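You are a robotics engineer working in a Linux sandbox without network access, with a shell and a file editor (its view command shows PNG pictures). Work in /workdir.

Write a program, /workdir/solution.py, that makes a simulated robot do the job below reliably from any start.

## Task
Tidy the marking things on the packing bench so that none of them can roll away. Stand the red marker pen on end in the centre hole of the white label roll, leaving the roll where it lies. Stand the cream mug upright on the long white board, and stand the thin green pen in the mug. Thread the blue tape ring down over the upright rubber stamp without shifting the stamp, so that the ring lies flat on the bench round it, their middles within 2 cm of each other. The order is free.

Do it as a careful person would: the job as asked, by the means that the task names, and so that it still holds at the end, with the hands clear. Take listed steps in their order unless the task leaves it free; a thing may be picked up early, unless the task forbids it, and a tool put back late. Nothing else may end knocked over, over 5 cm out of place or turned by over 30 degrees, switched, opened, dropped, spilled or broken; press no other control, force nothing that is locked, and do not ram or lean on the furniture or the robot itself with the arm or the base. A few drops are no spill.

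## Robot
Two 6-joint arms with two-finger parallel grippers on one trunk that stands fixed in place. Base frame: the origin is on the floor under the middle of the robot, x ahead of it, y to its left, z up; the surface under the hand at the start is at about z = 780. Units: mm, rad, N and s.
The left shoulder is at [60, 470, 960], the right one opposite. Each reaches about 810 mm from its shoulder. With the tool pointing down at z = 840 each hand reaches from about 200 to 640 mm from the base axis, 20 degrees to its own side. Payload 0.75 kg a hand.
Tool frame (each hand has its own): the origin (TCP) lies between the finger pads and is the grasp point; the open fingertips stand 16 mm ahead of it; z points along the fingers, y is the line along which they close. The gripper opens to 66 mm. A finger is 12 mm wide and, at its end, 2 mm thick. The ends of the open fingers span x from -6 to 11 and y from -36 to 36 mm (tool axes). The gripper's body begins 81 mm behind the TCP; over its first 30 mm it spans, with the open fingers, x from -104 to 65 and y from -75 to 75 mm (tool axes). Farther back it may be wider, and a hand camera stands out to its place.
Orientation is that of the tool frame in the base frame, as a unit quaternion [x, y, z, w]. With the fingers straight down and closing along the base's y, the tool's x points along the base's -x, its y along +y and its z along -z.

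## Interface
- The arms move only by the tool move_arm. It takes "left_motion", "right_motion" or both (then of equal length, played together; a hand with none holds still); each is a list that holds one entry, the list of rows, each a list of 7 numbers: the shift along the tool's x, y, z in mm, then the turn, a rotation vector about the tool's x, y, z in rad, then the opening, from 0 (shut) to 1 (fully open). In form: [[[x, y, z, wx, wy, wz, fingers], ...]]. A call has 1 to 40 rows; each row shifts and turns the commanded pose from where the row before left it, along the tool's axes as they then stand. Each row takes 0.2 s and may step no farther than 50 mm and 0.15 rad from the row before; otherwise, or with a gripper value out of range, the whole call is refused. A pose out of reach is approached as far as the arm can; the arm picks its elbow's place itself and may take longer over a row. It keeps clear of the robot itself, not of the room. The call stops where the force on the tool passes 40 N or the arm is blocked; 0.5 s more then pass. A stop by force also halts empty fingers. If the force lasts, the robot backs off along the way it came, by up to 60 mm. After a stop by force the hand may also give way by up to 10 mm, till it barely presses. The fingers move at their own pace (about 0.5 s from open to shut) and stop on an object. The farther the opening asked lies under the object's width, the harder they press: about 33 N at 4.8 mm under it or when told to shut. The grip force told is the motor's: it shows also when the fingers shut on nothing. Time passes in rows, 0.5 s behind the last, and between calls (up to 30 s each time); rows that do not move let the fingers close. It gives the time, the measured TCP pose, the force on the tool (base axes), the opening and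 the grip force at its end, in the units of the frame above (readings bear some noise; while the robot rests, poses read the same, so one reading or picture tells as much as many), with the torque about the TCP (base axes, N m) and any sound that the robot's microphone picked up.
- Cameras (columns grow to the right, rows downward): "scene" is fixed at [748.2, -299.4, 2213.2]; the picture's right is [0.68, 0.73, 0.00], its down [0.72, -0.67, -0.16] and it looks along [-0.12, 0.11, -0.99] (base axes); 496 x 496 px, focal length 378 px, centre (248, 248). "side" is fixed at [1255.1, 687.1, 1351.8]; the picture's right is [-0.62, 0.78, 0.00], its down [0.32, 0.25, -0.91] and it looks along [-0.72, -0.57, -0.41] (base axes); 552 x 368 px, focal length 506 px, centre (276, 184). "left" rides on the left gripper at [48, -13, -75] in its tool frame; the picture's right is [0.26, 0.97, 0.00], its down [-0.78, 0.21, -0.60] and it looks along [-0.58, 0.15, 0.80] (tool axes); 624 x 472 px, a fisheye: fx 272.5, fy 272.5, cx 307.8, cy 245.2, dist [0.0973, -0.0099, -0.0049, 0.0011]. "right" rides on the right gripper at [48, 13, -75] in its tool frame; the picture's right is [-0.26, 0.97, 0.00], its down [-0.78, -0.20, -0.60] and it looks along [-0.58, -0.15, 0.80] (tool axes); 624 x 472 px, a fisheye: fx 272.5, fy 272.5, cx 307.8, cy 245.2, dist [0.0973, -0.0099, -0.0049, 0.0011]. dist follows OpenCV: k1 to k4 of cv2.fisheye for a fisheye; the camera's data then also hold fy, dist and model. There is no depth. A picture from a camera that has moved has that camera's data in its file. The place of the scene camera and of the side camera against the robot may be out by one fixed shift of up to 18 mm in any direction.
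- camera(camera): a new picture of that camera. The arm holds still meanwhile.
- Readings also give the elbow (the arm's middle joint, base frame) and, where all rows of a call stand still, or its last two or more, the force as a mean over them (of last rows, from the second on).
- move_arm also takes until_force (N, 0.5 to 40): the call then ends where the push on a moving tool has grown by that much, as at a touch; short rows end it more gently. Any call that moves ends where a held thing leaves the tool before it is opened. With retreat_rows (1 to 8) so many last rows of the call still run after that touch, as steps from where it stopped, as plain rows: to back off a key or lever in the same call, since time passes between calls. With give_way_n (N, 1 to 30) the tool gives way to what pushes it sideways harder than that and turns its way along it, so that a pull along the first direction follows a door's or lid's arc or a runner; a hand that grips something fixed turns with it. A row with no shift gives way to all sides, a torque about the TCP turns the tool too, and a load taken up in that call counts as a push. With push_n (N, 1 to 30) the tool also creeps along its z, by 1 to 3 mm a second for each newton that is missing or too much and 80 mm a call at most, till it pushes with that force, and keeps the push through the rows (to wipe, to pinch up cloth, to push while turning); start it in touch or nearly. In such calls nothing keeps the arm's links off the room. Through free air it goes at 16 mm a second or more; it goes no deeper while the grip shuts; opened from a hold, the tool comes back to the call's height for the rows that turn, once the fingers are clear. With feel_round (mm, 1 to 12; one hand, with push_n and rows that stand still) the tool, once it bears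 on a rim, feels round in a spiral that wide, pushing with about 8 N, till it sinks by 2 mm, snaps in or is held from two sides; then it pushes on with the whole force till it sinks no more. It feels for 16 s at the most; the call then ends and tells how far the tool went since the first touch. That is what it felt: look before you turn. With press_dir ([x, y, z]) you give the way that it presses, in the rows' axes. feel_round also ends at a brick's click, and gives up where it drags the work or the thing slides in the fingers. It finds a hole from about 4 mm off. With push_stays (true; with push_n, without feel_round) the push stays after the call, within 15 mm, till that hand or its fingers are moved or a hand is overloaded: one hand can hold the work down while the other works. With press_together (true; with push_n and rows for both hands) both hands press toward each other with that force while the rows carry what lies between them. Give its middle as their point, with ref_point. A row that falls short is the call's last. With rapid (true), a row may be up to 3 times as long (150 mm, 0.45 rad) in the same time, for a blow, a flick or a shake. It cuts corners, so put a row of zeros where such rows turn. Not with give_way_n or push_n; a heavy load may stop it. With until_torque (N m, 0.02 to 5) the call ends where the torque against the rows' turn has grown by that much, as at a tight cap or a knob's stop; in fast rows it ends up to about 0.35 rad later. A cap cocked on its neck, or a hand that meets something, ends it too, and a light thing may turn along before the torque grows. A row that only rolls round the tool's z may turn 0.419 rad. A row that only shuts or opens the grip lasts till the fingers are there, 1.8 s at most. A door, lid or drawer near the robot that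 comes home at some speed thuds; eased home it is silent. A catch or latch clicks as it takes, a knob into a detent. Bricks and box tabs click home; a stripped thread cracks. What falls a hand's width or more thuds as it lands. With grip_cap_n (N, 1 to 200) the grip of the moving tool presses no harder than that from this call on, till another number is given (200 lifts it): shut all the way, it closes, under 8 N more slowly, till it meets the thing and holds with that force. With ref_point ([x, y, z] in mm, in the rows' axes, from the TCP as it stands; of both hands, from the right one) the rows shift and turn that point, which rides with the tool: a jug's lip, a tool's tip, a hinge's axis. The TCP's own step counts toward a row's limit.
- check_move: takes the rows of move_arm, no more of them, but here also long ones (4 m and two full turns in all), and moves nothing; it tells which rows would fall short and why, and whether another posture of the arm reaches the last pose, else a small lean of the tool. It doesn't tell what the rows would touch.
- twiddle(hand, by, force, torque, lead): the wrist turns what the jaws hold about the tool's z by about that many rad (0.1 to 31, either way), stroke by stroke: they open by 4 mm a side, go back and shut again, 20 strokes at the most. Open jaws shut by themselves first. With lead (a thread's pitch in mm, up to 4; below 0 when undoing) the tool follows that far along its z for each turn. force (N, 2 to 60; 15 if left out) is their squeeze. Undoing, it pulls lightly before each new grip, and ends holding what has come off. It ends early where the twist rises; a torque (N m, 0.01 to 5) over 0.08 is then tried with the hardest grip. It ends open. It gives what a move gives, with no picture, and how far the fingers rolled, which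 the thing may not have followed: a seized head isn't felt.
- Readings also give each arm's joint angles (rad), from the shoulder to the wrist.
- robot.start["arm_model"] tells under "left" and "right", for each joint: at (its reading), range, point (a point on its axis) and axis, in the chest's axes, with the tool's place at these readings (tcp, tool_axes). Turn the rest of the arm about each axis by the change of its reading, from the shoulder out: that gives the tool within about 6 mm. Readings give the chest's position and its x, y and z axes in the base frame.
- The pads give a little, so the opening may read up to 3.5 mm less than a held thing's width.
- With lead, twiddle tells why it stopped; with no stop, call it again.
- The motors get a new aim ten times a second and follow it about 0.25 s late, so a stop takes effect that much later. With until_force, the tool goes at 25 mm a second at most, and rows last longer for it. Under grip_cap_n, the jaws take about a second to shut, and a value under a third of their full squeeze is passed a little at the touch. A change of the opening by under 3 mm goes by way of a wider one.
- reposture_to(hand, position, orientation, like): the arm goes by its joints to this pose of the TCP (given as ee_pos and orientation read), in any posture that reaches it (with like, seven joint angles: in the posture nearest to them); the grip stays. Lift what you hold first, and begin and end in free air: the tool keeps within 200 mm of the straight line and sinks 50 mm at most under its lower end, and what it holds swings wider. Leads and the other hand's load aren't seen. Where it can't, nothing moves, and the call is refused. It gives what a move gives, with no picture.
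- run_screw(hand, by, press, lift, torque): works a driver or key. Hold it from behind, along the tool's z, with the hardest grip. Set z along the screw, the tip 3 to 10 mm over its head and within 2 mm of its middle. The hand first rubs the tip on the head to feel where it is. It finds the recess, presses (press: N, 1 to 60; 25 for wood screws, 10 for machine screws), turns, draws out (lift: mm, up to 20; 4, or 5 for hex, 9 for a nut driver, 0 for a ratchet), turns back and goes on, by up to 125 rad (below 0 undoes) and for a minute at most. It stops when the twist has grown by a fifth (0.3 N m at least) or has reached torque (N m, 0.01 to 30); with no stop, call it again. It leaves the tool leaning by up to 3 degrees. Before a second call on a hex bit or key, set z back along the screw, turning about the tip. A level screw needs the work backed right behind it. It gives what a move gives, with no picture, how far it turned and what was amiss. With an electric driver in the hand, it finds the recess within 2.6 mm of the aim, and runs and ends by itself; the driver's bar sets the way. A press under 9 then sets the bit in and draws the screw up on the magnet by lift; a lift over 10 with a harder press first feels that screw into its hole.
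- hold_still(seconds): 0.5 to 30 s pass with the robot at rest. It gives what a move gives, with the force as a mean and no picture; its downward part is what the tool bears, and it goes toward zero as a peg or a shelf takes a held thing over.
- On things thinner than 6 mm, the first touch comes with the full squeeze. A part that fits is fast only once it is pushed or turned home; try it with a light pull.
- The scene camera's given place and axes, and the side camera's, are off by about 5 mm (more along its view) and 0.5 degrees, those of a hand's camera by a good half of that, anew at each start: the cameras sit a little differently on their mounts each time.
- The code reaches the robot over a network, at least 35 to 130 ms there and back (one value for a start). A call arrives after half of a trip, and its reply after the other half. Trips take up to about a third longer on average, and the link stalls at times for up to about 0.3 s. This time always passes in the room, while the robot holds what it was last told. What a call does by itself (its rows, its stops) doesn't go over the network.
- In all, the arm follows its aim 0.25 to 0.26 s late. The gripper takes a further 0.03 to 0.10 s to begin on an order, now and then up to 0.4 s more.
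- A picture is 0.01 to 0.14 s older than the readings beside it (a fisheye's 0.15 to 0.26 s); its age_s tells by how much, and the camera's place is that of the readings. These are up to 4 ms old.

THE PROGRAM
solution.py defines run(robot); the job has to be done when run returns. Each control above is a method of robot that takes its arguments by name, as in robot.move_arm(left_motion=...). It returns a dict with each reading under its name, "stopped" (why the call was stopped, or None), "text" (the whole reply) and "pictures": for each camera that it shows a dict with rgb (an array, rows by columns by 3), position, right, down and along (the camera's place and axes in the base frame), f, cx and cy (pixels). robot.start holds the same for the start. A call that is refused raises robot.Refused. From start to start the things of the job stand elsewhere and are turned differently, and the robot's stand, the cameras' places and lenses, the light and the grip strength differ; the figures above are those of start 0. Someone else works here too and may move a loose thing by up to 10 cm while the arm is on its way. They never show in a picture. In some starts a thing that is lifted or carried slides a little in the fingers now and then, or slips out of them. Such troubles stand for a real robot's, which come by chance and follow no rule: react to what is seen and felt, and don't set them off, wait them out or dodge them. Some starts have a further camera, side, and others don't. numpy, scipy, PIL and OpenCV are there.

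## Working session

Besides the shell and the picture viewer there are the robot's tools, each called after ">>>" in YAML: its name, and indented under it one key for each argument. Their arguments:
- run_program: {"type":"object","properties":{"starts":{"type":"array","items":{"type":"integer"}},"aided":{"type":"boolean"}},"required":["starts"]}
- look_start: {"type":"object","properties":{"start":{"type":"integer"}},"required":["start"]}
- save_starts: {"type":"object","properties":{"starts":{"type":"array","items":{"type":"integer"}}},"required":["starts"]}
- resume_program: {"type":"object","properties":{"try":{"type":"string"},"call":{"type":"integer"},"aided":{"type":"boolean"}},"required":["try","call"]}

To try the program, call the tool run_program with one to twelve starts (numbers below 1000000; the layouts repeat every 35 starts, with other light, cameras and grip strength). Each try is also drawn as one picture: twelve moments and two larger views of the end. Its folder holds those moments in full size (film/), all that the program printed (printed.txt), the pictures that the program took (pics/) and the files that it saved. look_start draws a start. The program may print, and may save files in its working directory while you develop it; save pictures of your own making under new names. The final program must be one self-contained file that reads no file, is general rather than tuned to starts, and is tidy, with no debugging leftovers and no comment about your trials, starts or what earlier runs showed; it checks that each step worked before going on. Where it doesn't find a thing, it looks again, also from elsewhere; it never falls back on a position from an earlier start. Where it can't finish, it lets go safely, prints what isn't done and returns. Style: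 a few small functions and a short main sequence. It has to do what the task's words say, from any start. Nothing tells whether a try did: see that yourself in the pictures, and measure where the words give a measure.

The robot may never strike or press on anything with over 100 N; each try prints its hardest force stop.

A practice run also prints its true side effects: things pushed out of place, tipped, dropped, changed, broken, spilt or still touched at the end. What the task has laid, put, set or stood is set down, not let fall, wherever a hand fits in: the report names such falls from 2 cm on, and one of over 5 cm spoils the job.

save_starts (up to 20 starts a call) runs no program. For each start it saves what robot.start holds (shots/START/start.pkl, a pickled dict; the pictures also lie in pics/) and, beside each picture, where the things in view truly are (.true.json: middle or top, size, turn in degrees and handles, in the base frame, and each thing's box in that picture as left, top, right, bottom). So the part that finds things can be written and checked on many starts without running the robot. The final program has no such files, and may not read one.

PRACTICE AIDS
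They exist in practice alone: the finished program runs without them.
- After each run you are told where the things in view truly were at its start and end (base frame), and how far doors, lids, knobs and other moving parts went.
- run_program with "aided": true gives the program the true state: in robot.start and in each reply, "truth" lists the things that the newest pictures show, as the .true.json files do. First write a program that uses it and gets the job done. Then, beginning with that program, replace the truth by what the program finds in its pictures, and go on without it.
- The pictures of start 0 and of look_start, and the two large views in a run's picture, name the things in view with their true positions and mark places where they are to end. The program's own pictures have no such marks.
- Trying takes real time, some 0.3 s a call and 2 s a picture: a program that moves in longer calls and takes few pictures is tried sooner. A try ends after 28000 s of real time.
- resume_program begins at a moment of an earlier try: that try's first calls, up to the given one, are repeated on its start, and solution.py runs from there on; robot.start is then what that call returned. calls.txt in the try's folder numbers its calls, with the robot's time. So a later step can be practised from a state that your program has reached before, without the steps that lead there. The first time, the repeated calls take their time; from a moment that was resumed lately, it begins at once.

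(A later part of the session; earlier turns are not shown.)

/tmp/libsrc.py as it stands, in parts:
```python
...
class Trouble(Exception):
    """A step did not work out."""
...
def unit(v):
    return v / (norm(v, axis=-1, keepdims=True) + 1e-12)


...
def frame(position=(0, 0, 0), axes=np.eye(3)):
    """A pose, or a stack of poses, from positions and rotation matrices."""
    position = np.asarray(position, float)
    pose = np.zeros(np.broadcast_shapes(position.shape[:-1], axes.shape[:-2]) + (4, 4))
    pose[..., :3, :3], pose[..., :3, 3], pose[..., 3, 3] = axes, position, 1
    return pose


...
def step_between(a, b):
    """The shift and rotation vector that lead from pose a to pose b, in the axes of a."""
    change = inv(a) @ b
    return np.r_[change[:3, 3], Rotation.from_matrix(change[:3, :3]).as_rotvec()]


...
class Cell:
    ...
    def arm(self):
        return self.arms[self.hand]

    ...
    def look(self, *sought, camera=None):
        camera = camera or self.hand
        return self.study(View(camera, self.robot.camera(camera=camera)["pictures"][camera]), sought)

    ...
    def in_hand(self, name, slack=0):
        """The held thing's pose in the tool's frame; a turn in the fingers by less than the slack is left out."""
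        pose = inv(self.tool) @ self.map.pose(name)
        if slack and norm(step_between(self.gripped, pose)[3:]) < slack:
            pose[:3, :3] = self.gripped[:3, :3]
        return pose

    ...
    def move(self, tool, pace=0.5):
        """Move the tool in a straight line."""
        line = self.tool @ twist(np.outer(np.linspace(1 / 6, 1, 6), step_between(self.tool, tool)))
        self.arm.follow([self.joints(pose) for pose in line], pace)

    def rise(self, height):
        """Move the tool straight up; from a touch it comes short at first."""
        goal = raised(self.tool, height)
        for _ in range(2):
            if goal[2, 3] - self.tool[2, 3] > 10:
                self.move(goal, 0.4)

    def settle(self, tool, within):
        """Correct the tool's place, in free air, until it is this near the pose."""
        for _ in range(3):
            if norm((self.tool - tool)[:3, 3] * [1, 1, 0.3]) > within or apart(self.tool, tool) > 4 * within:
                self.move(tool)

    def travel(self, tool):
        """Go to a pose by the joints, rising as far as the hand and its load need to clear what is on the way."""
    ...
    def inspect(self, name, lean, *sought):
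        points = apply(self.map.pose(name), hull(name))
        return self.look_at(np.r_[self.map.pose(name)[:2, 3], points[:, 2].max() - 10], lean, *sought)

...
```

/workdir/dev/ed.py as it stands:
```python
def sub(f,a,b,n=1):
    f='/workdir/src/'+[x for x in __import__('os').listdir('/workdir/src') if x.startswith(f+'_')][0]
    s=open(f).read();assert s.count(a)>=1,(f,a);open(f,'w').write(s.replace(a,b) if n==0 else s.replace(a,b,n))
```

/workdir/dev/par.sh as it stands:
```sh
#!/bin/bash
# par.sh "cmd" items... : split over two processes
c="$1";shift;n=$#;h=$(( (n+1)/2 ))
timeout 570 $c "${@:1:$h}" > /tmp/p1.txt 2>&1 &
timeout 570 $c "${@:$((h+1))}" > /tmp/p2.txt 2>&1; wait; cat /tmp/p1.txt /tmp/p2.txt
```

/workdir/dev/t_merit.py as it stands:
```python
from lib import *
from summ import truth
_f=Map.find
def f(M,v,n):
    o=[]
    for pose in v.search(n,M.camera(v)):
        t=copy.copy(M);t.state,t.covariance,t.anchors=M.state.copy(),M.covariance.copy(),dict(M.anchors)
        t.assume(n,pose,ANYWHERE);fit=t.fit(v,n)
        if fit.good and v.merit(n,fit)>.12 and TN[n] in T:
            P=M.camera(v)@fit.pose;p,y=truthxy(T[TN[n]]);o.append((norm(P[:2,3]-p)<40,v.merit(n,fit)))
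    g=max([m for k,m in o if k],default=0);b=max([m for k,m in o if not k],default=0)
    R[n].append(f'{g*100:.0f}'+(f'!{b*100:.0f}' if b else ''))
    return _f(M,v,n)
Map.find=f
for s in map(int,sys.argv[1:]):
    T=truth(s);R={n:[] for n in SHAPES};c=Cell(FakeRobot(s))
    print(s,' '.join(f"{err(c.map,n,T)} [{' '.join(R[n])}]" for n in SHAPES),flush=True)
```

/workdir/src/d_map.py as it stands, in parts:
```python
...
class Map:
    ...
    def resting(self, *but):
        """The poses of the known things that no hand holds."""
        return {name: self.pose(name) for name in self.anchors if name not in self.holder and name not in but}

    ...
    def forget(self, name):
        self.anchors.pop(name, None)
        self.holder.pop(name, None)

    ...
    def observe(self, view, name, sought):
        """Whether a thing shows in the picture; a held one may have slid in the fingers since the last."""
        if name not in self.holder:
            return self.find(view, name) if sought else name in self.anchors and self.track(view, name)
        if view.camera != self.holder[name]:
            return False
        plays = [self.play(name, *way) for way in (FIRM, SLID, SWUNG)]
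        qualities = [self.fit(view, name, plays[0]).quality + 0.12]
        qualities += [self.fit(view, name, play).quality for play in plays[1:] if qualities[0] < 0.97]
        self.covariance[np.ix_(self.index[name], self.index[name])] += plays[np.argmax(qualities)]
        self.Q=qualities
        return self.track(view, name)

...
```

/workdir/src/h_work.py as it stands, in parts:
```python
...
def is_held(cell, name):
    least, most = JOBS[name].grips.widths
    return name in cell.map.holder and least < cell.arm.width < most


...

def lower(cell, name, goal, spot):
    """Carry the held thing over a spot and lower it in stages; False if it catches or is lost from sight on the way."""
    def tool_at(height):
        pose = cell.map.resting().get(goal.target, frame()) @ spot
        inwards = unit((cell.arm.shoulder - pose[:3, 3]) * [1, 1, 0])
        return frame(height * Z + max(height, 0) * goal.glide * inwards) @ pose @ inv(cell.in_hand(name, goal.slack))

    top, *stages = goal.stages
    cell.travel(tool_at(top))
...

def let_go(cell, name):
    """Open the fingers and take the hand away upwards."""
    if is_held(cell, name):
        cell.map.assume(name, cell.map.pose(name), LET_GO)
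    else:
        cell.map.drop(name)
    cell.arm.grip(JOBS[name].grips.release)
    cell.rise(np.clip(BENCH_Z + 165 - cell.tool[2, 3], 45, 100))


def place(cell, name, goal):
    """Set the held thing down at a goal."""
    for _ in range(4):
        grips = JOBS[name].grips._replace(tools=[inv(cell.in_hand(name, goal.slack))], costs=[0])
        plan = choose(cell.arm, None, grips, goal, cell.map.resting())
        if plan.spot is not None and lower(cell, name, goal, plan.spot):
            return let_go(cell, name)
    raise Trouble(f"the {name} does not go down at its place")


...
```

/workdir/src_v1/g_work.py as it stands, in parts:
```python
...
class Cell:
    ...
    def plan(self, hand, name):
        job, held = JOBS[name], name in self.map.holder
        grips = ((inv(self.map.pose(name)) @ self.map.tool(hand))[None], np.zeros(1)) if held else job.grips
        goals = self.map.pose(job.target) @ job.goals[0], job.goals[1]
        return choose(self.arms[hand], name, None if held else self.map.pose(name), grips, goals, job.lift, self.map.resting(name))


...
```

```bash
cd /workdir/dev; cat > /tmp/e.py <<'E'
from ed import sub
sub('d','''        self.Q=qualities
''','')
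sub('d','a held one may have slid in the fingers since the last','a held one may have slid or swung since the last')
a=open('/workdir/src/h_work.py').read()
i,j=a.index('def lower('),a.index('def let_go(')
sub('h',a[i:j],'''def confirm_target(cell, goal):
    """Make sure of the target's place from above it; False if the hand had to go elsewhere to see it."""
    if goal.target in cell.look() | {None} or goal.leeway > 4 and goal.target in cell.look(camera="scene"):
        return True
    if goal.target not in cell.inspect(goal.target, None, goal.target):
        cell.map.forget(goal.target)
        raise Trouble(f"the {goal.target} is not where it was seen")
    return False


def lower(cell, name, goal, plan):
    """Carry the held thing over its spot and lower it in stages; False if it swings, catches or is lost from sight."""
    def tool_at(height):
        pose = cell.map.resting().get(goal.target, frame()) @ plan.spot
        inwards = unit((cell.arm.shoulder - pose[:3, 3]) * [1, 1, 0])
        return frame(height * Z + max(height, 0) * goal.glide * inwards) @ pose @ inv(cell.in_hand(name, goal.slack))

    def has_swung():
        if not is_held(cell, name):
            raise Trouble(f"the {name} has slipped out")
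        return norm(step_between(inv(plan.grip), cell.in_hand(name, goal.slack))[3:]) > 0.2

    top, *stages = goal.stages
    cell.travel(tool_at(top))
    stayed = confirm_target(cell, goal)
    if has_swung():
        return False
    if not stayed:
        cell.travel(tool_at(top))
    for height in (*stages, -1.5 - goal.leeway / 2):
        cell.move(tool_at(height), 0.3)
        lost = name not in cell.look() and goal.narrow
        caught = (cell.tool - tool_at(max(height, 0)))[2, 3] > 6 + goal.leeway
        if (has_swung() or lost) and height > 20 or caught and height < top - 20:
            cell.rise(top - height)
            return False
        if height > 20:
            cell.settle(tool_at(height), goal.leeway)
    return True


''')
sub('h','lower(cell, name, goal, plan.spot)','lower(cell, name, goal, plan)')
E
PYTHONPATH=. python3 /tmp/e.py; cd ..; ./build.sh; cd dev; ./par.sh "python3 t_merit.py" $(ls ../shots | sort -n) | cut -c1-250
```

```text
1319 solution.py
0 tape:-1,0 [100 49 60] roll:-0,0 [99!25 100 74] stamp:-1,0,-0d [82 78 48] marker:1,1,-0d [75 82 88] mug:2,2,-1d [80 26 0] board:0,0,-0d [75 57!21 0] pen:-1,3,0d [64 28 97]
1 tape:-1,-4 [98 0 52] roll:-2,-5 [75 57 0] stamp:? [0 0 0] marker:-4,-6,-0d [95 76 0] mug:-1,-4,-1d [83!40 71 0] board:-6,-4,0d [96 72!29 0!31] pen:-3,-6,1d [41 88 0]
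2 tape:6,-3 [64 0 75] roll:5,-2 [65 76 0] stamp:7,-2,1d [91 67 76!16] marker:5,-3,0d [71 92 95] mug:3,-1,2d [64 96 65] board:8,2,1d [63!15 35 62] pen:6,-3,-0d [0 57 81]
3 tape:7,-3 [64 75 73] roll:4,-2 [99 0 0] stamp:6,-1,1d [77 0 72] marker:7,-3,1d [74 86 89] mug:5,-3,-0d [82 53 0] board:2,-2,0d [55 51 0] pen:4,-1,1d [0 48 96]
4 tape:-2,-11 [69 0!55 0] roll:-1,-12 [96!32 0!100 0] stamp:? [0 0 0] marker:1,-12,-1d [99 92 0] mug:0,-10,-8d [69 40!23 0] board:1,-12,-0d [77 64 0] pen:-1,-8,-0d [93 24 0]
5 tape:0,1 [100 0 59] roll:4,1 [100 100!13 0] stamp:1,-0,-0d [87 0!21 43] marker:3,2,-1d [100 0 88] mug:7,2,-136d [34 62 0] board:4,-3,-0d [65 36 53] pen:1,3,-1d [96 37 83]
6 tape:1,0 [98 0 99] roll:-2,1 [88 85 0] stamp:-0,-0,0d [96 78 92] marker:-5,2,1d [38 87 80] mug:-3,3,1d [96 34 0] board:-3,5,1d [69!34 57 0] pen:-0,2,-0d [60 86 100]
7 tape:4,-3 [100 73 74] roll:3,-3 [83 42 0] stamp:3,-3,1d [27!14 63 88] marker:2,-3,0d [64 91 77] mug:0,-2,0d [57!52 0 0!14] board:1,-2,0d [61 52!31 0!18] pen:2,-1,1d [96 83 100]
8 tape:2,-6 [98 0 100] roll:3,-6 [99 100 43] stamp:2,-7,-0d [91!16 86 29] marker:3,-6,-1d [0 67 50] mug:5,-6,-2d [84 81 53] board:5,-7,0d [59 38!28 56] pen:4,-7,-0d [44 0 87]
9 tape:8,-4 [100 57 100] roll:7,-3 [48 40 0] stamp:8,-4,1d [85 24 27] marker:8,-2,-0d [65 48 90] mug:5,-3,0d [64 60 0] board:8,-3,-0d [75 57 66] pen:6,-5,1d [55 92!29 90]
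10 tape:4,-1 [100 37 57] roll:4,-1 [98 74 0] stamp:4,-1,-0d [86 38 52] marker:6,-0,-0d [99 58!12 29] mug:5,1,1d [79!48 42 0] board:5,-1,0d [81!28 54!26 54] pen:4,1,-0d [94 15 94]
11 tape:-4,2 [100 0 63] roll:-1,3 [99!33 99 80] stamp:-4,2,-0d [88 73 59] marker:-2,4,-1d [75 74 87] mug:1,4,-1d [70 64 0] board:-2,-0,-1d [64 0!31 52] pen:-2,2,-1d [59 0 100]
12 tape:-1,-4 [99 0 49] roll:2,-4 [95 71 0] stamp:1,-4,0d [77 85 35] marker:5,-1,-0d [83 85 85] mug:5,-2,1d [80 73 41] board:2,-6,-0d [59 51 0!19] pen:-0,-2,-1d [0 73 62]
13 tape:9,-5 [45 0 89] roll:8,-5 [94 75 0] stamp:9,-5,1d [83 60 95] marker:8,-4,-0d [13 87 95] mug:7,-5,-0d [65 70 0] board:6,-3,1d [69 55 0!26] pen:10,-4,-0d [50 96 96]
14 tape:0,-1 [81 0 84] roll:1,0 [61 80 0] stamp:0,-1,0d [81 79 84] marker:-1,2,0d [0 88 74] mug:4,2,161d [41!34 20 0] board:4,-0,-1d [64!13 34!29 53] pen:-1,-1,0d [41 72 96]
36 tape:5,-12 [100 0 52] roll:4,-12 [75 63 0] stamp:? [0 0 0] marker:3,-13,-0d [96 92 0] mug:5,-12,-2d [90!48 93 0] board:2,-13,0d [96 65!36 0] pen:4,-13,1d [60 95 0]
41 tape:-2,-2 [100 0 100] roll:-3,-1 [88 84 0] stamp:-3,-2,0d [78 35 91] marker:-6,-0,1d [61 86 58] mug:-3,2,1d [79!42 21 0] board:-3,1,1d [67!37 62 0] pen:-2,0,-0d [80 81 100]
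42 tape:10,-1 [100 0 66] roll:8,-1 [91 79 0] stamp:8,-1,1d [75 0 90] marker:7,-2,0d [91 85 99] mug:7,4,159d [58!53 17 0] board:10,2,0d [59 35!18 0] pen:8,0,1d [72 53 97]
43 tape:6,-7 [100 0 100] roll:6,-7 [97 76 0] stamp:6,-7,-0d [79 0 59] marker:5,-8,-0d [98 0 35] mug:7,-7,0d [83!46 95 40] board:4,-8,1d [59 0!22 0!14] pen:7,-9,1d [65 0 87]
44 tape:11,-6 [100 0 99] roll:10,-6 [55 0 0] stamp:11,-7,1d [77 78 58] marker:11,-5,-0d [64 88 90] mug:8,-5,1d [47!30 59 0] board:11,-5,-0d [74!27 55!28 55] pen:9,-7,1d [28 27 97]
45 tape:-3,2 [97 100 87] roll:-2,2 [100 77 0] stamp:-3,2,0d [94 75 88] marker:-1,2,-0d [98 86 38] mug:-2,3,-0d [82 35 33] board:-3,1,0d [84 53 52] pen:-2,4,-0d [76 71 100]
46 tape:-4,1 [99 0 52] roll:-2,2 [100!25 99 46] stamp:-3,1,1d [55 51 36] marker:-3,3,0d [74 75 44] mug:-1,4,-1d [59 56 70] board:-3,0,-0d [62 0!31 54] pen:-3,1,-1d [77 0 67]
47 tape:1,4 [95 46 48] roll:2,3 [97 0 0] stamp:1,3,-0d [83 29 58] marker:4,3,0d [0 85 87] mug:4,6,-1d [80 0 0] board:2,2,-0d [58!20 56 0] pen:1,4,-0d [64 71 65]
48 tape:6,-1 [98 0!100 64] roll:4,-2 [92 0 0] stamp:? [0 0 0] marker:5,-1,0d [92 87 0] mug:5,-3,0d [83!38 0 0] board:4,-1,-0d [54 47 0] pen:6,-1,-0d [62 98 0]
49 tape:3,-3 [72 0 87] roll:3,-3 [80 79 0] stamp:3,-3,1d [90!13 94 45] marker:2,-2,-1d [95 91 47] mug:3,-3,78d [67 24 0] board:5,-3,-0d [62 30!26 0] pen:2,-4,1d [24 86 82]
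50 tape:7,3 [100 54 52] roll:4,2 [100!20 65 0] stamp:5,3,1d [79 28 32] marker:3,1,1d [89 91 94] mug:2,7,0d [91 33 0] board:6,5,0d [72 54 54] pen:5,3,0d [65 56 77]
51 tape:2,2 [98 0 83] roll:-0,2 [100 100 0] stamp:1,3,0d [95 78 93] marker:-0,2,0d [0 62 90] mug:0,3,166d [57 63 0] board:-2,5,1d [100 42!30 59!29] pen:-1,0,1d [56!15 64 93]
52 tape:3,-1 [99 0 99] roll:4,-1 [99 75 44] stamp:3,-2,1d [91 0 40] marker:5,-1,-1d [69 0 0] mug:7,-0,-1d [81!38 76 36] board:4,-3,0d [62 35!28 66] pen:5,-3,-1d [65 0 98]
53 tape:8,-4 [100 0 73] roll:5,-3 [70 89 64] stamp:6,-4,1d [75!15 100 78] marker:4,-4,1d [63 84 68] mug:3,-4,-1d [39 0 0] board:6,-0,1d [65 44 59] pen:4,-5,1d [45 43 67]
54 tape:9,4 [98 0 88] roll:2,5 [73 0!17 0] stamp:7,3,2d [83 0!21 93] marker:1,4,1d [74 94 88] mug:-2,4,1d [86!50 57 0] board:2,10,1d [86 42!30 54] pen:7,1,1d [60 38 60]
```

>>> run_program:
  starts: [50,46,49,9,70,71,73,74,75,76]
  aided: true

```text
start 50: the program ran to its end; ended at 224 s after 102 calls; force stops 0; side effects: none; picture: runs/027_start50/film.png
truly, at the start (base frame, mm): marker pen middle [391.0, 293.0, 789.0], turned 179.0 degrees; large label roll middle [429.0, 89.0, 801.0], turned 1.0 degrees; mug middle [521.0, 459.0, 827.0], turned 101.0 degrees; stop board middle [757.0, 177.0, 789.0], turned -128.0 degrees; pen middle [314.0, -55.0, 785.0], turned -40.0 degrees; masking tape middle [504.0, -226.0, 792.0], turned 163.0 degrees; packing bench top top [600.0, -390.0, 780.0], turned -90.0 degrees; rubber stamp middle [485.0, -107.0, 819.0], turned -90.0 degrees; backing paper strip middle [535.0, 50.0, 780.0], its own corners [[507.0, 132.0, 780.0], [534.0, -36.0, 781.0], [563.0, -32.0, 781.0], [537.0, 136.0, 780.0]], 100% lying open
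truly, at the end (base frame, mm): marker pen middle [431.0, 89.0, 847.0], turned -108.0 degrees; large label roll middle [429.0, 89.0, 801.0], turned 1.0 degrees; mug middle [679.0, 253.0, 845.0], turned 20.0 degrees; stop board middle [757.0, 177.0, 789.0], turned -128.0 degrees; pen middle [658.0, 254.0, 863.0], turned -65.0 degrees; masking tape middle [486.0, -108.0, 792.0], turned 164.0 degrees; packing bench top top [600.0, -390.0, 780.0], turned -90.0 degrees
truly, parts that move: bulb box flap turns from 0 (shut) to 150 (open) degrees: 0 at the start, 0 to 0 on the way, 0 at the end
picks  mug pen tape marker

start 46: the program ran to its end; ended at 291 s after 132 calls; force stops 0; side effects: none; picture: runs/027_start46/film.png
truly, at the start (base frame, mm): marker pen middle [263.0, 143.0, 789.0], turned 37.0 degrees; large label roll middle [365.0, -7.0, 801.0], turned 36.0 degrees; mug middle [338.0, 316.0, 827.0], turned 136.0 degrees; stop board middle [701.0, 49.0, 789.0], turned -161.0 degrees; pen middle [269.0, -205.0, 785.0], turned 142.0 degrees; masking tape middle [394.0, -397.0, 792.0], turned -74.0 degrees; packing bench top top [550.0, -490.0, 780.0], turned -90.0 degrees; backing paper strip middle [485.0, -50.0, 780.0], its own corners [[457.0, 32.0, 780.0], [483.0, -136.0, 781.0], [513.0, -132.0, 781.0], [487.0, 36.0, 780.0]], 100% lying open; rubber stamp middle [504.0, -234.0, 819.0], turned -90.0 degrees
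truly, at the end (base frame, mm): marker pen middle [361.0, -3.0, 847.0], turned -116.0 degrees; large label roll middle [365.0, -7.0, 801.0], turned 36.0 degrees; mug middle [668.0, 168.0, 845.0], turned 20.0 degrees; stop board middle [701.0, 49.0, 789.0], turned -161.0 degrees; pen middle [633.0, 156.0, 869.0], turned 22.0 degrees; masking tape middle [503.0, -232.0, 792.0], turned -43.0 degrees; packing bench top top [550.0, -490.0, 780.0], turned -90.0 degrees
truly, parts that move: bulb box flap turns from 0 (shut) to 150 (open) degrees: 0 at the start, 0 to 0 on the way, 0 at the end; bulb box flap turns from 0 (shut) to 150 (open) degrees: 0 at the start, 0 to 0 on the way, 0 at the end; bulb box flap turns from 0 (shut) to 150 (open) degrees: 0 at the start, 0 to 0 on the way, 0 at the end; cartoner's emergency stop slides from 0 (shut) to 8 (open) mm: 0 at the start, 0 to 0 on the way, 0 at the end; bulb box flap turns from 0 (shut) to 150 (open) degrees: 0 at the start, 0 to 0 on the way, 0 at the end; bulb box flap turns from 0 (shut) to 150 (open) degrees: 0 at the start, 0 to 0 on the way, 0 at the end
picks  mug mug pen pen tape marker

start 49: the program ran to its end; ended at 221 s after 105 calls; force stops 1, the hardest at 40 N; side effects: none; picture: runs/027_start49/film.png
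truly, at the start (base frame, mm): marker pen middle [300.0, 304.0, 789.0], turned 63.0 degrees; large label roll middle [409.0, 59.0, 801.0], turned 95.0 degrees; mug middle [468.0, 381.0, 827.0], turned -153.0 degrees; stop board middle [645.0, 138.0, 789.0], turned 177.0 degrees; pen middle [297.0, -48.0, 785.0], turned 71.0 degrees; masking tape middle [266.0, -299.0, 792.0], turned -28.0 degrees; packing bench top top [550.0, -390.0, 780.0], turned -90.0 degrees; rubber stamp middle [407.0, -131.0, 819.0], turned -90.0 degrees; backing paper strip middle [485.0, 50.0, 780.0], its own corners [[457.0, 132.0, 780.0], [484.0, -36.0, 781.0], [513.0, -32.0, 781.0], [487.0, 136.0, 780.0]], 100% lying open
truly, at the end (base frame, mm): marker pen middle [406.0, 64.0, 847.0], turned -100.0 degrees; large label roll middle [409.0, 60.0, 801.0], turned 95.0 degrees; mug middle [647.0, 242.0, 845.0], turned -106.0 degrees; stop board middle [645.0, 138.0, 789.0], turned 177.0 degrees; pen middle [660.0, 279.0, 872.0], turned 69.0 degrees; masking tape middle [406.0, -132.0, 792.0], turned -3.0 degrees; packing bench top top [550.0, -390.0, 780.0], turned -90.0 degrees
truly, parts that move: bulb box flap turns from 0 (shut) to 150 (open) degrees: 0 at the start, 0 to 0 on the way, 0 at the end; bulb box flap turns from 0 (shut) to 150 (open) degrees: 0 at the start, 0 to 0 on the way, 0 at the end; bulb box flap turns from 0 (shut) to 150 (open) degrees: 0 at the start, 0 to 0 on the way, 0 at the end
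picks  mug pen tape marker

start 9: the program ran to its end; ended at 307 s after 139 calls; force stops 0; side effects: none; picture: runs/027_start9/film.png
truly, at the start (base frame, mm): marker pen middle [339.0, 114.0, 789.0], turned -87.0 degrees; large label roll middle [410.0, 100.0, 801.0], turned -90.0 degrees; mug middle [275.0, 420.0, 827.0], turned 167.0 degrees; stop board middle [732.0, 127.0, 789.0], turned 150.0 degrees; pen middle [255.0, -4.0, 785.0], turned 87.0 degrees; masking tape middle [304.0, -269.0, 792.0], turned 167.0 degrees; packing bench top top [550.0, -390.0, 780.0], turned -90.0 degrees; rubber stamp middle [414.0, -161.0, 819.0], turned -90.0 degrees; backing paper strip middle [485.0, 50.0, 780.0], its own corners [[457.0, 132.0, 780.0], [484.0, -36.0, 781.0], [513.0, -32.0, 781.0], [487.0, 136.0, 780.0]], 100% lying open
truly, at the end (base frame, mm): marker pen middle [410.0, 99.0, 847.0], turned 25.0 degrees; large label roll middle [410.0, 100.0, 801.0], turned -90.0 degrees; mug middle [721.0, 107.0, 844.0], turned 8.0 degrees; stop board middle [732.0, 127.0, 789.0], turned 150.0 degrees; pen middle [684.0, 109.0, 868.0], turned 165.0 degrees; masking tape middle [414.0, -161.0, 792.0], turned -168.0 degrees; packing bench top top [550.0, -390.0, 780.0], turned -90.0 degrees
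truly, parts that move: bulb box flap turns from 0 (shut) to 150 (open) degrees: 0 at the start, 0 to 0 on the way, 0 at the end; bulb box flap turns from 0 (shut) to 150 (open) degrees: 0 at the start, 0 to 0 on the way, 0 at the end; bulb box flap turns from 0 (shut) to 150 (open) degrees: 0 at the start, 0 to 0 on the way, 0 at the end; bulb box flap turns from 0 (shut) to 150 (open) degrees: 0 at the start, 0 to 0 on the way, 0 at the end
picks  mug pen tape tape marker marker

start 70: the program ran to its end; ended at 260 s after 121 calls; force stops 0; side effects: none; picture: runs/027_start70/film.png
truly, at the start (base frame, mm): marker pen middle [236.0, 150.0, 789.0], turned -104.0 degrees; large label roll middle [361.0, 46.0, 801.0], turned -70.0 degrees; mug middle [480.0, 424.0, 827.0], turned 81.0 degrees; stop board middle [730.0, 118.0, 788.0], turned -66.0 degrees; pen middle [313.0, -84.0, 785.0], turned -54.0 degrees; masking tape middle [435.0, -300.0, 792.0], turned -25.0 degrees; packing bench top top [550.0, -440.0, 780.0], turned -90.0 degrees; rubber stamp middle [441.0, -140.0, 819.0], turned -90.0 degrees; backing paper strip middle [485.0, 0.0, 780.0], its own corners [[457.0, 82.0, 780.0], [484.0, -86.0, 781.0], [513.0, -82.0, 781.0], [487.0, 86.0, 780.0]], 100% lying open
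truly, at the end (base frame, mm): marker pen middle [361.0, 48.0, 847.0], turned -122.0 degrees; large label roll middle [361.0, 46.0, 801.0], turned -70.0 degrees; mug middle [629.0, 71.0, 843.0], turned -19.0 degrees; stop board middle [730.0, 118.0, 788.0], turned -66.0 degrees; pen middle [605.0, 77.0, 862.0], turned 12.0 degrees; masking tape middle [440.0, -138.0, 792.0], turned 11.0 degrees; packing bench top top [550.0, -440.0, 780.0], turned -90.0 degrees
truly, parts that move: bulb box flap turns from 0 (shut) to 150 (open) degrees: 0 at the start, 0 to 0 on the way, 0 at the end; bulb box flap turns from 0 (shut) to 150 (open) degrees: 0 at the start, 0 to 0 on the way, 0 at the end; bulb box flap turns from 0 (shut) to 150 (open) degrees: 0 at the start, 0 to 0 on the way, 0 at the end
#13 ft arm stopped in row 11 (left hand): the held thing left the tool; the commanded pose is now the measured one
picks  mug mug pen tape marker

start 71: the program ran to its end; ended at 218 s after 104 calls; force stops 0; side effects: none; picture: runs/027_start71/film.png
truly, at the start (base frame, mm): marker pen middle [402.0, 356.0, 789.0], turned 124.0 degrees; large label roll middle [410.0, 200.0, 801.0], turned -90.0 degrees; mug middle [368.0, 479.0, 827.0], turned 9.0 degrees; stop board middle [799.0, 294.0, 788.0], turned 98.0 degrees; pen middle [323.0, 134.0, 785.0], turned 77.0 degrees; masking tape middle [298.0, -229.0, 792.0], turned -165.0 degrees; packing bench top top [550.0, -290.0, 780.0], turned -90.0 degrees; paper scrap middle [469.0, -668.0, 780.0], turned -90.0 degrees
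truly, at the end (base frame, mm): marker pen middle [410.0, 198.0, 847.0], turned 45.0 degrees; large label roll middle [410.0, 200.0, 801.0], turned -90.0 degrees; mug middle [688.0, 290.0, 843.0], turned 65.0 degrees; stop board middle [799.0, 294.0, 788.0], turned 98.0 degrees; pen middle [665.0, 288.0, 870.0], turned -44.0 degrees; masking tape middle [493.0, -19.0, 792.0], turned 145.0 degrees; packing bench top top [550.0, -290.0, 780.0], turned -90.0 degrees; paper scrap middle [469.0, -668.0, 780.0], turned -90.0 degrees
truly, parts that move: bulb box flap turns from 0 (shut) to 150 (open) degrees: 0 at the start, 0 to 0 on the way, 0 at the end; bulb box flap turns from 0 (shut) to 150 (open) degrees: 0 at the start, 0 to 0 on the way, 0 at the end; bulb box flap turns from 0 (shut) to 150 (open) degrees: 0 at the start, 0 to 0 on the way, 0 at the end; bulb box flap turns from 0 (shut) to 150 (open) degrees: 0 at the start, 0 to 0 on the way, 0 at the end
picks  mug pen tape marker

start 73: the program ran to its end; ended at 249 s after 116 calls; force stops 0; side effects: none; picture: runs/027_start73/film.png
truly, at the start (base frame, mm): marker pen middle [334.0, 136.0, 789.0], turned -110.0 degrees; large label roll middle [442.0, 84.0, 801.0], turned 5.0 degrees; mug middle [369.0, 343.0, 827.0], turned -108.0 degrees; stop board middle [721.0, 248.0, 789.0], turned 94.0 degrees; pen middle [417.0, -36.0, 785.0], turned 10.0 degrees; masking tape middle [302.0, -150.0, 792.0], turned 95.0 degrees; packing bench top top [600.0, -390.0, 780.0], turned -90.0 degrees; rubber stamp middle [493.0, -172.0, 819.0], turned -90.0 degrees; backing paper strip middle [535.0, 50.0, 780.0], its own corners [[507.0, 132.0, 780.0], [534.0, -36.0, 781.0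], [563.0, -32.0, 781.0], [537.0, 136.0, 780.0]], 100% lying open
truly, at the end (base frame, mm): marker pen middle [442.0, 87.0, 847.0], turned -100.0 degrees; large label roll middle [442.0, 84.0, 801.0], turned 5.0 degrees; mug middle [612.0, 223.0, 844.0], turned -69.0 degrees; stop board middle [721.0, 248.0, 789.0], turned 94.0 degrees; pen middle [591.0, 255.0, 871.0], turned -40.0 degrees; masking tape middle [493.0, -170.0, 792.0], turned 64.0 degrees; packing bench top top [600.0, -390.0, 780.0], turned -90.0 degrees
truly, parts that move: bulb box flap turns from 0 (shut) to 150 (open) degrees: 0 at the start, 0 to 0 on the way, 0 at the end
picks  mug mug pen tape marker

start 74: the program ran to its end; ended at 213 s after 105 calls; force stops 0; side effects: none; picture: runs/027_start74/film.png
truly, at the start (base frame, mm): marker pen middle [288.0, 378.0, 789.0], turned -151.0 degrees; large label roll middle [319.0, 168.0, 801.0], turned -84.0 degrees; mug middle [455.0, 453.0, 827.0], turned 107.0 degrees; stop board middle [790.0, 286.0, 788.0], turned -98.0 degrees; pen middle [263.0, -4.0, 785.0], turned -58.0 degrees; masking tape middle [252.0, -217.0, 792.0], turned -22.0 degrees; packing bench top top [550.0, -290.0, 780.0], turned -90.0 degrees; paper scrap middle [469.0, -668.0, 780.0], turned -90.0 degrees; backing paper strip middle [485.0, 150.0, 780.0], its own corners [[457.0, 232.0, 780.0], [484.0, 64.0, 781.0], [513.0, 68.0, 781.0], [487.0, 236.0, 780.0]], 100% lying open
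truly, at the end (base frame, mm): marker pen middle [319.0, 173.0, 847.0], turned -120.0 degrees; large label roll middle [319.0, 168.0, 801.0], turned -84.0 degrees; mug middle [687.0, 309.0, 843.0], turned 32.0 degrees; stop board middle [790.0, 286.0, 788.0], turned -98.0 degrees; pen middle [692.0, 313.0, 871.0], turned 45.0 degrees; masking tape middle [442.0, -29.0, 792.0], turned -132.0 degrees; packing bench top top [550.0, -290.0, 780.0], turned -90.0 degrees; paper scrap middle [469.0, -668.0, 780.0], turned -90.0 degrees
truly, parts that move: bulb box flap turns from 0 (shut) to 150 (open) degrees: 0 at the start, 0 to 0 on the way, 0 at the end; bulb box flap turns from 0 (shut) to 150 (open) degrees: 0 at the start, 0 to 0 on the way, 0 at the end; bulb box flap turns from 0 (shut) to 150 (open) degrees: 0 at the start, 0 to 0 on the way, 0 at the end
picks  mug pen tape marker

start 75: the program ran to its end; ended at 244 s after 106 calls; force stops 0; side effects: none; picture: runs/027_start75/film.png
truly, at the start (base frame, mm): marker pen middle [253.0, 153.0, 789.0], turned 110.0 degrees; large label roll middle [366.0, 84.0, 801.0], turned -74.0 degrees; mug middle [329.0, 400.0, 827.0], turned -153.0 degrees; stop board middle [743.0, 168.0, 789.0], turned -167.0 degrees; pen middle [295.0, -26.0, 785.0], turned -3.0 degrees; masking tape middle [371.0, -296.0, 792.0], turned -25.0 degrees; packing bench top top [550.0, -390.0, 780.0], turned -90.0 degrees; backing paper strip middle [485.0, 50.0, 780.0], its own corners [[457.0, 132.0, 780.0], [484.0, -36.0, 781.0], [513.0, -32.0, 781.0], [487.0, 136.0, 780.0]], 100% lying open; rubber stamp middle [542.0, -123.0, 819.0], turned -90.0 degrees
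truly, at the end (base frame, mm): marker pen middle [367.0, 83.0, 847.0], turned -113.0 degrees; large label roll middle [366.0, 84.0, 801.0], turned -74.0 degrees; mug middle [718.0, 264.0, 845.0], turned -75.0 degrees; stop board middle [743.0, 168.0, 789.0], turned -167.0 degrees; pen middle [709.0, 259.0, 872.0], turned 80.0 degrees; masking tape middle [543.0, -121.0, 792.0], turned -54.0 degrees; packing bench top top [550.0, -390.0, 780.0], turned -90.0 degrees
truly, parts that move: bulb box flap turns from 0 (shut) to 150 (open) degrees: 0 at the start, 0 to 0 on the way, 0 at the end; bulb box flap turns from 0 (shut) to 150 (open) degrees: 0 at the start, 0 to 0 on the way, 0 at the end; bulb box flap turns from 0 (shut) to 150 (open) degrees: 0 at the start, 0 to 0 on the way, 0 at the end; bulb box flap turns from 0 (shut) to 150 (open) degrees: 0 at the start, 0 to 0 on the way, 0 at the end; bulb box flap turns from 0 (shut) to 150 (open) degrees: 0 at the start, 0 to 0 on the way, 0 at the end
picks  mug pen tape marker

start 76: the program ran to its end; ended at 213 s after 100 calls; force stops 0; side effects: none; picture: runs/027_start76/film.png
truly, at the start (base frame, mm): marker pen middle [350.0, 209.0, 789.0], turned 42.0 degrees; large label roll middle [410.0, 100.0, 801.0], turned -90.0 degrees; mug middle [476.0, 348.0, 827.0], turned -90.0 degrees; stop board middle [770.0, 193.0, 789.0], turned -69.0 degrees; pen middle [325.0, 25.0, 785.0], turned -83.0 degrees; masking tape middle [286.0, -245.0, 792.0], turned -78.0 degrees; packing bench top top [550.0, -390.0, 780.0], turned -90.0 degrees; rubber stamp middle [269.0, -61.0, 819.0], turned -90.0 degrees; backing paper strip middle [485.0, 50.0, 780.0], its own corners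 [[457.0, 132.0, 780.0], [484.0, -36.0, 781.0], [513.0, -32.0, 781.0], [487.0, 136.0, 780.0]], 100% lying open
truly, at the end (base frame, mm): marker pen middle [411.0, 104.0, 847.0], turned -114.0 degrees; large label roll middle [410.0, 100.0, 801.0], turned -90.0 degrees; mug middle [675.0, 148.0, 844.0], turned -24.0 degrees; stop board middle [770.0, 193.0, 789.0], turned -69.0 degrees; pen middle [635.0, 158.0, 871.0], turned -17.0 degrees; masking tape middle [270.0, -60.0, 792.0], turned -58.0 degrees; packing bench top top [550.0, -390.0, 780.0], turned -90.0 degrees
truly, parts that move: bulb box flap turns from 0 (shut) to 150 (open) degrees: 0 at the start, 0 to 0 on the way, 0 at the end; bulb box flap turns from 0 (shut) to 150 (open) degrees: 0 at the start, 0 to 0 on the way, 0 at the end; bulb box flap turns from 0 (shut) to 150 (open) degrees: 0 at the start, 0 to 0 on the way, 0 at the end; bulb box flap turns from 0 (shut) to 150 (open) degrees: 0 at the start, 0 to 0 on the way, 0 at the end
picks  mug pen tape marker
```

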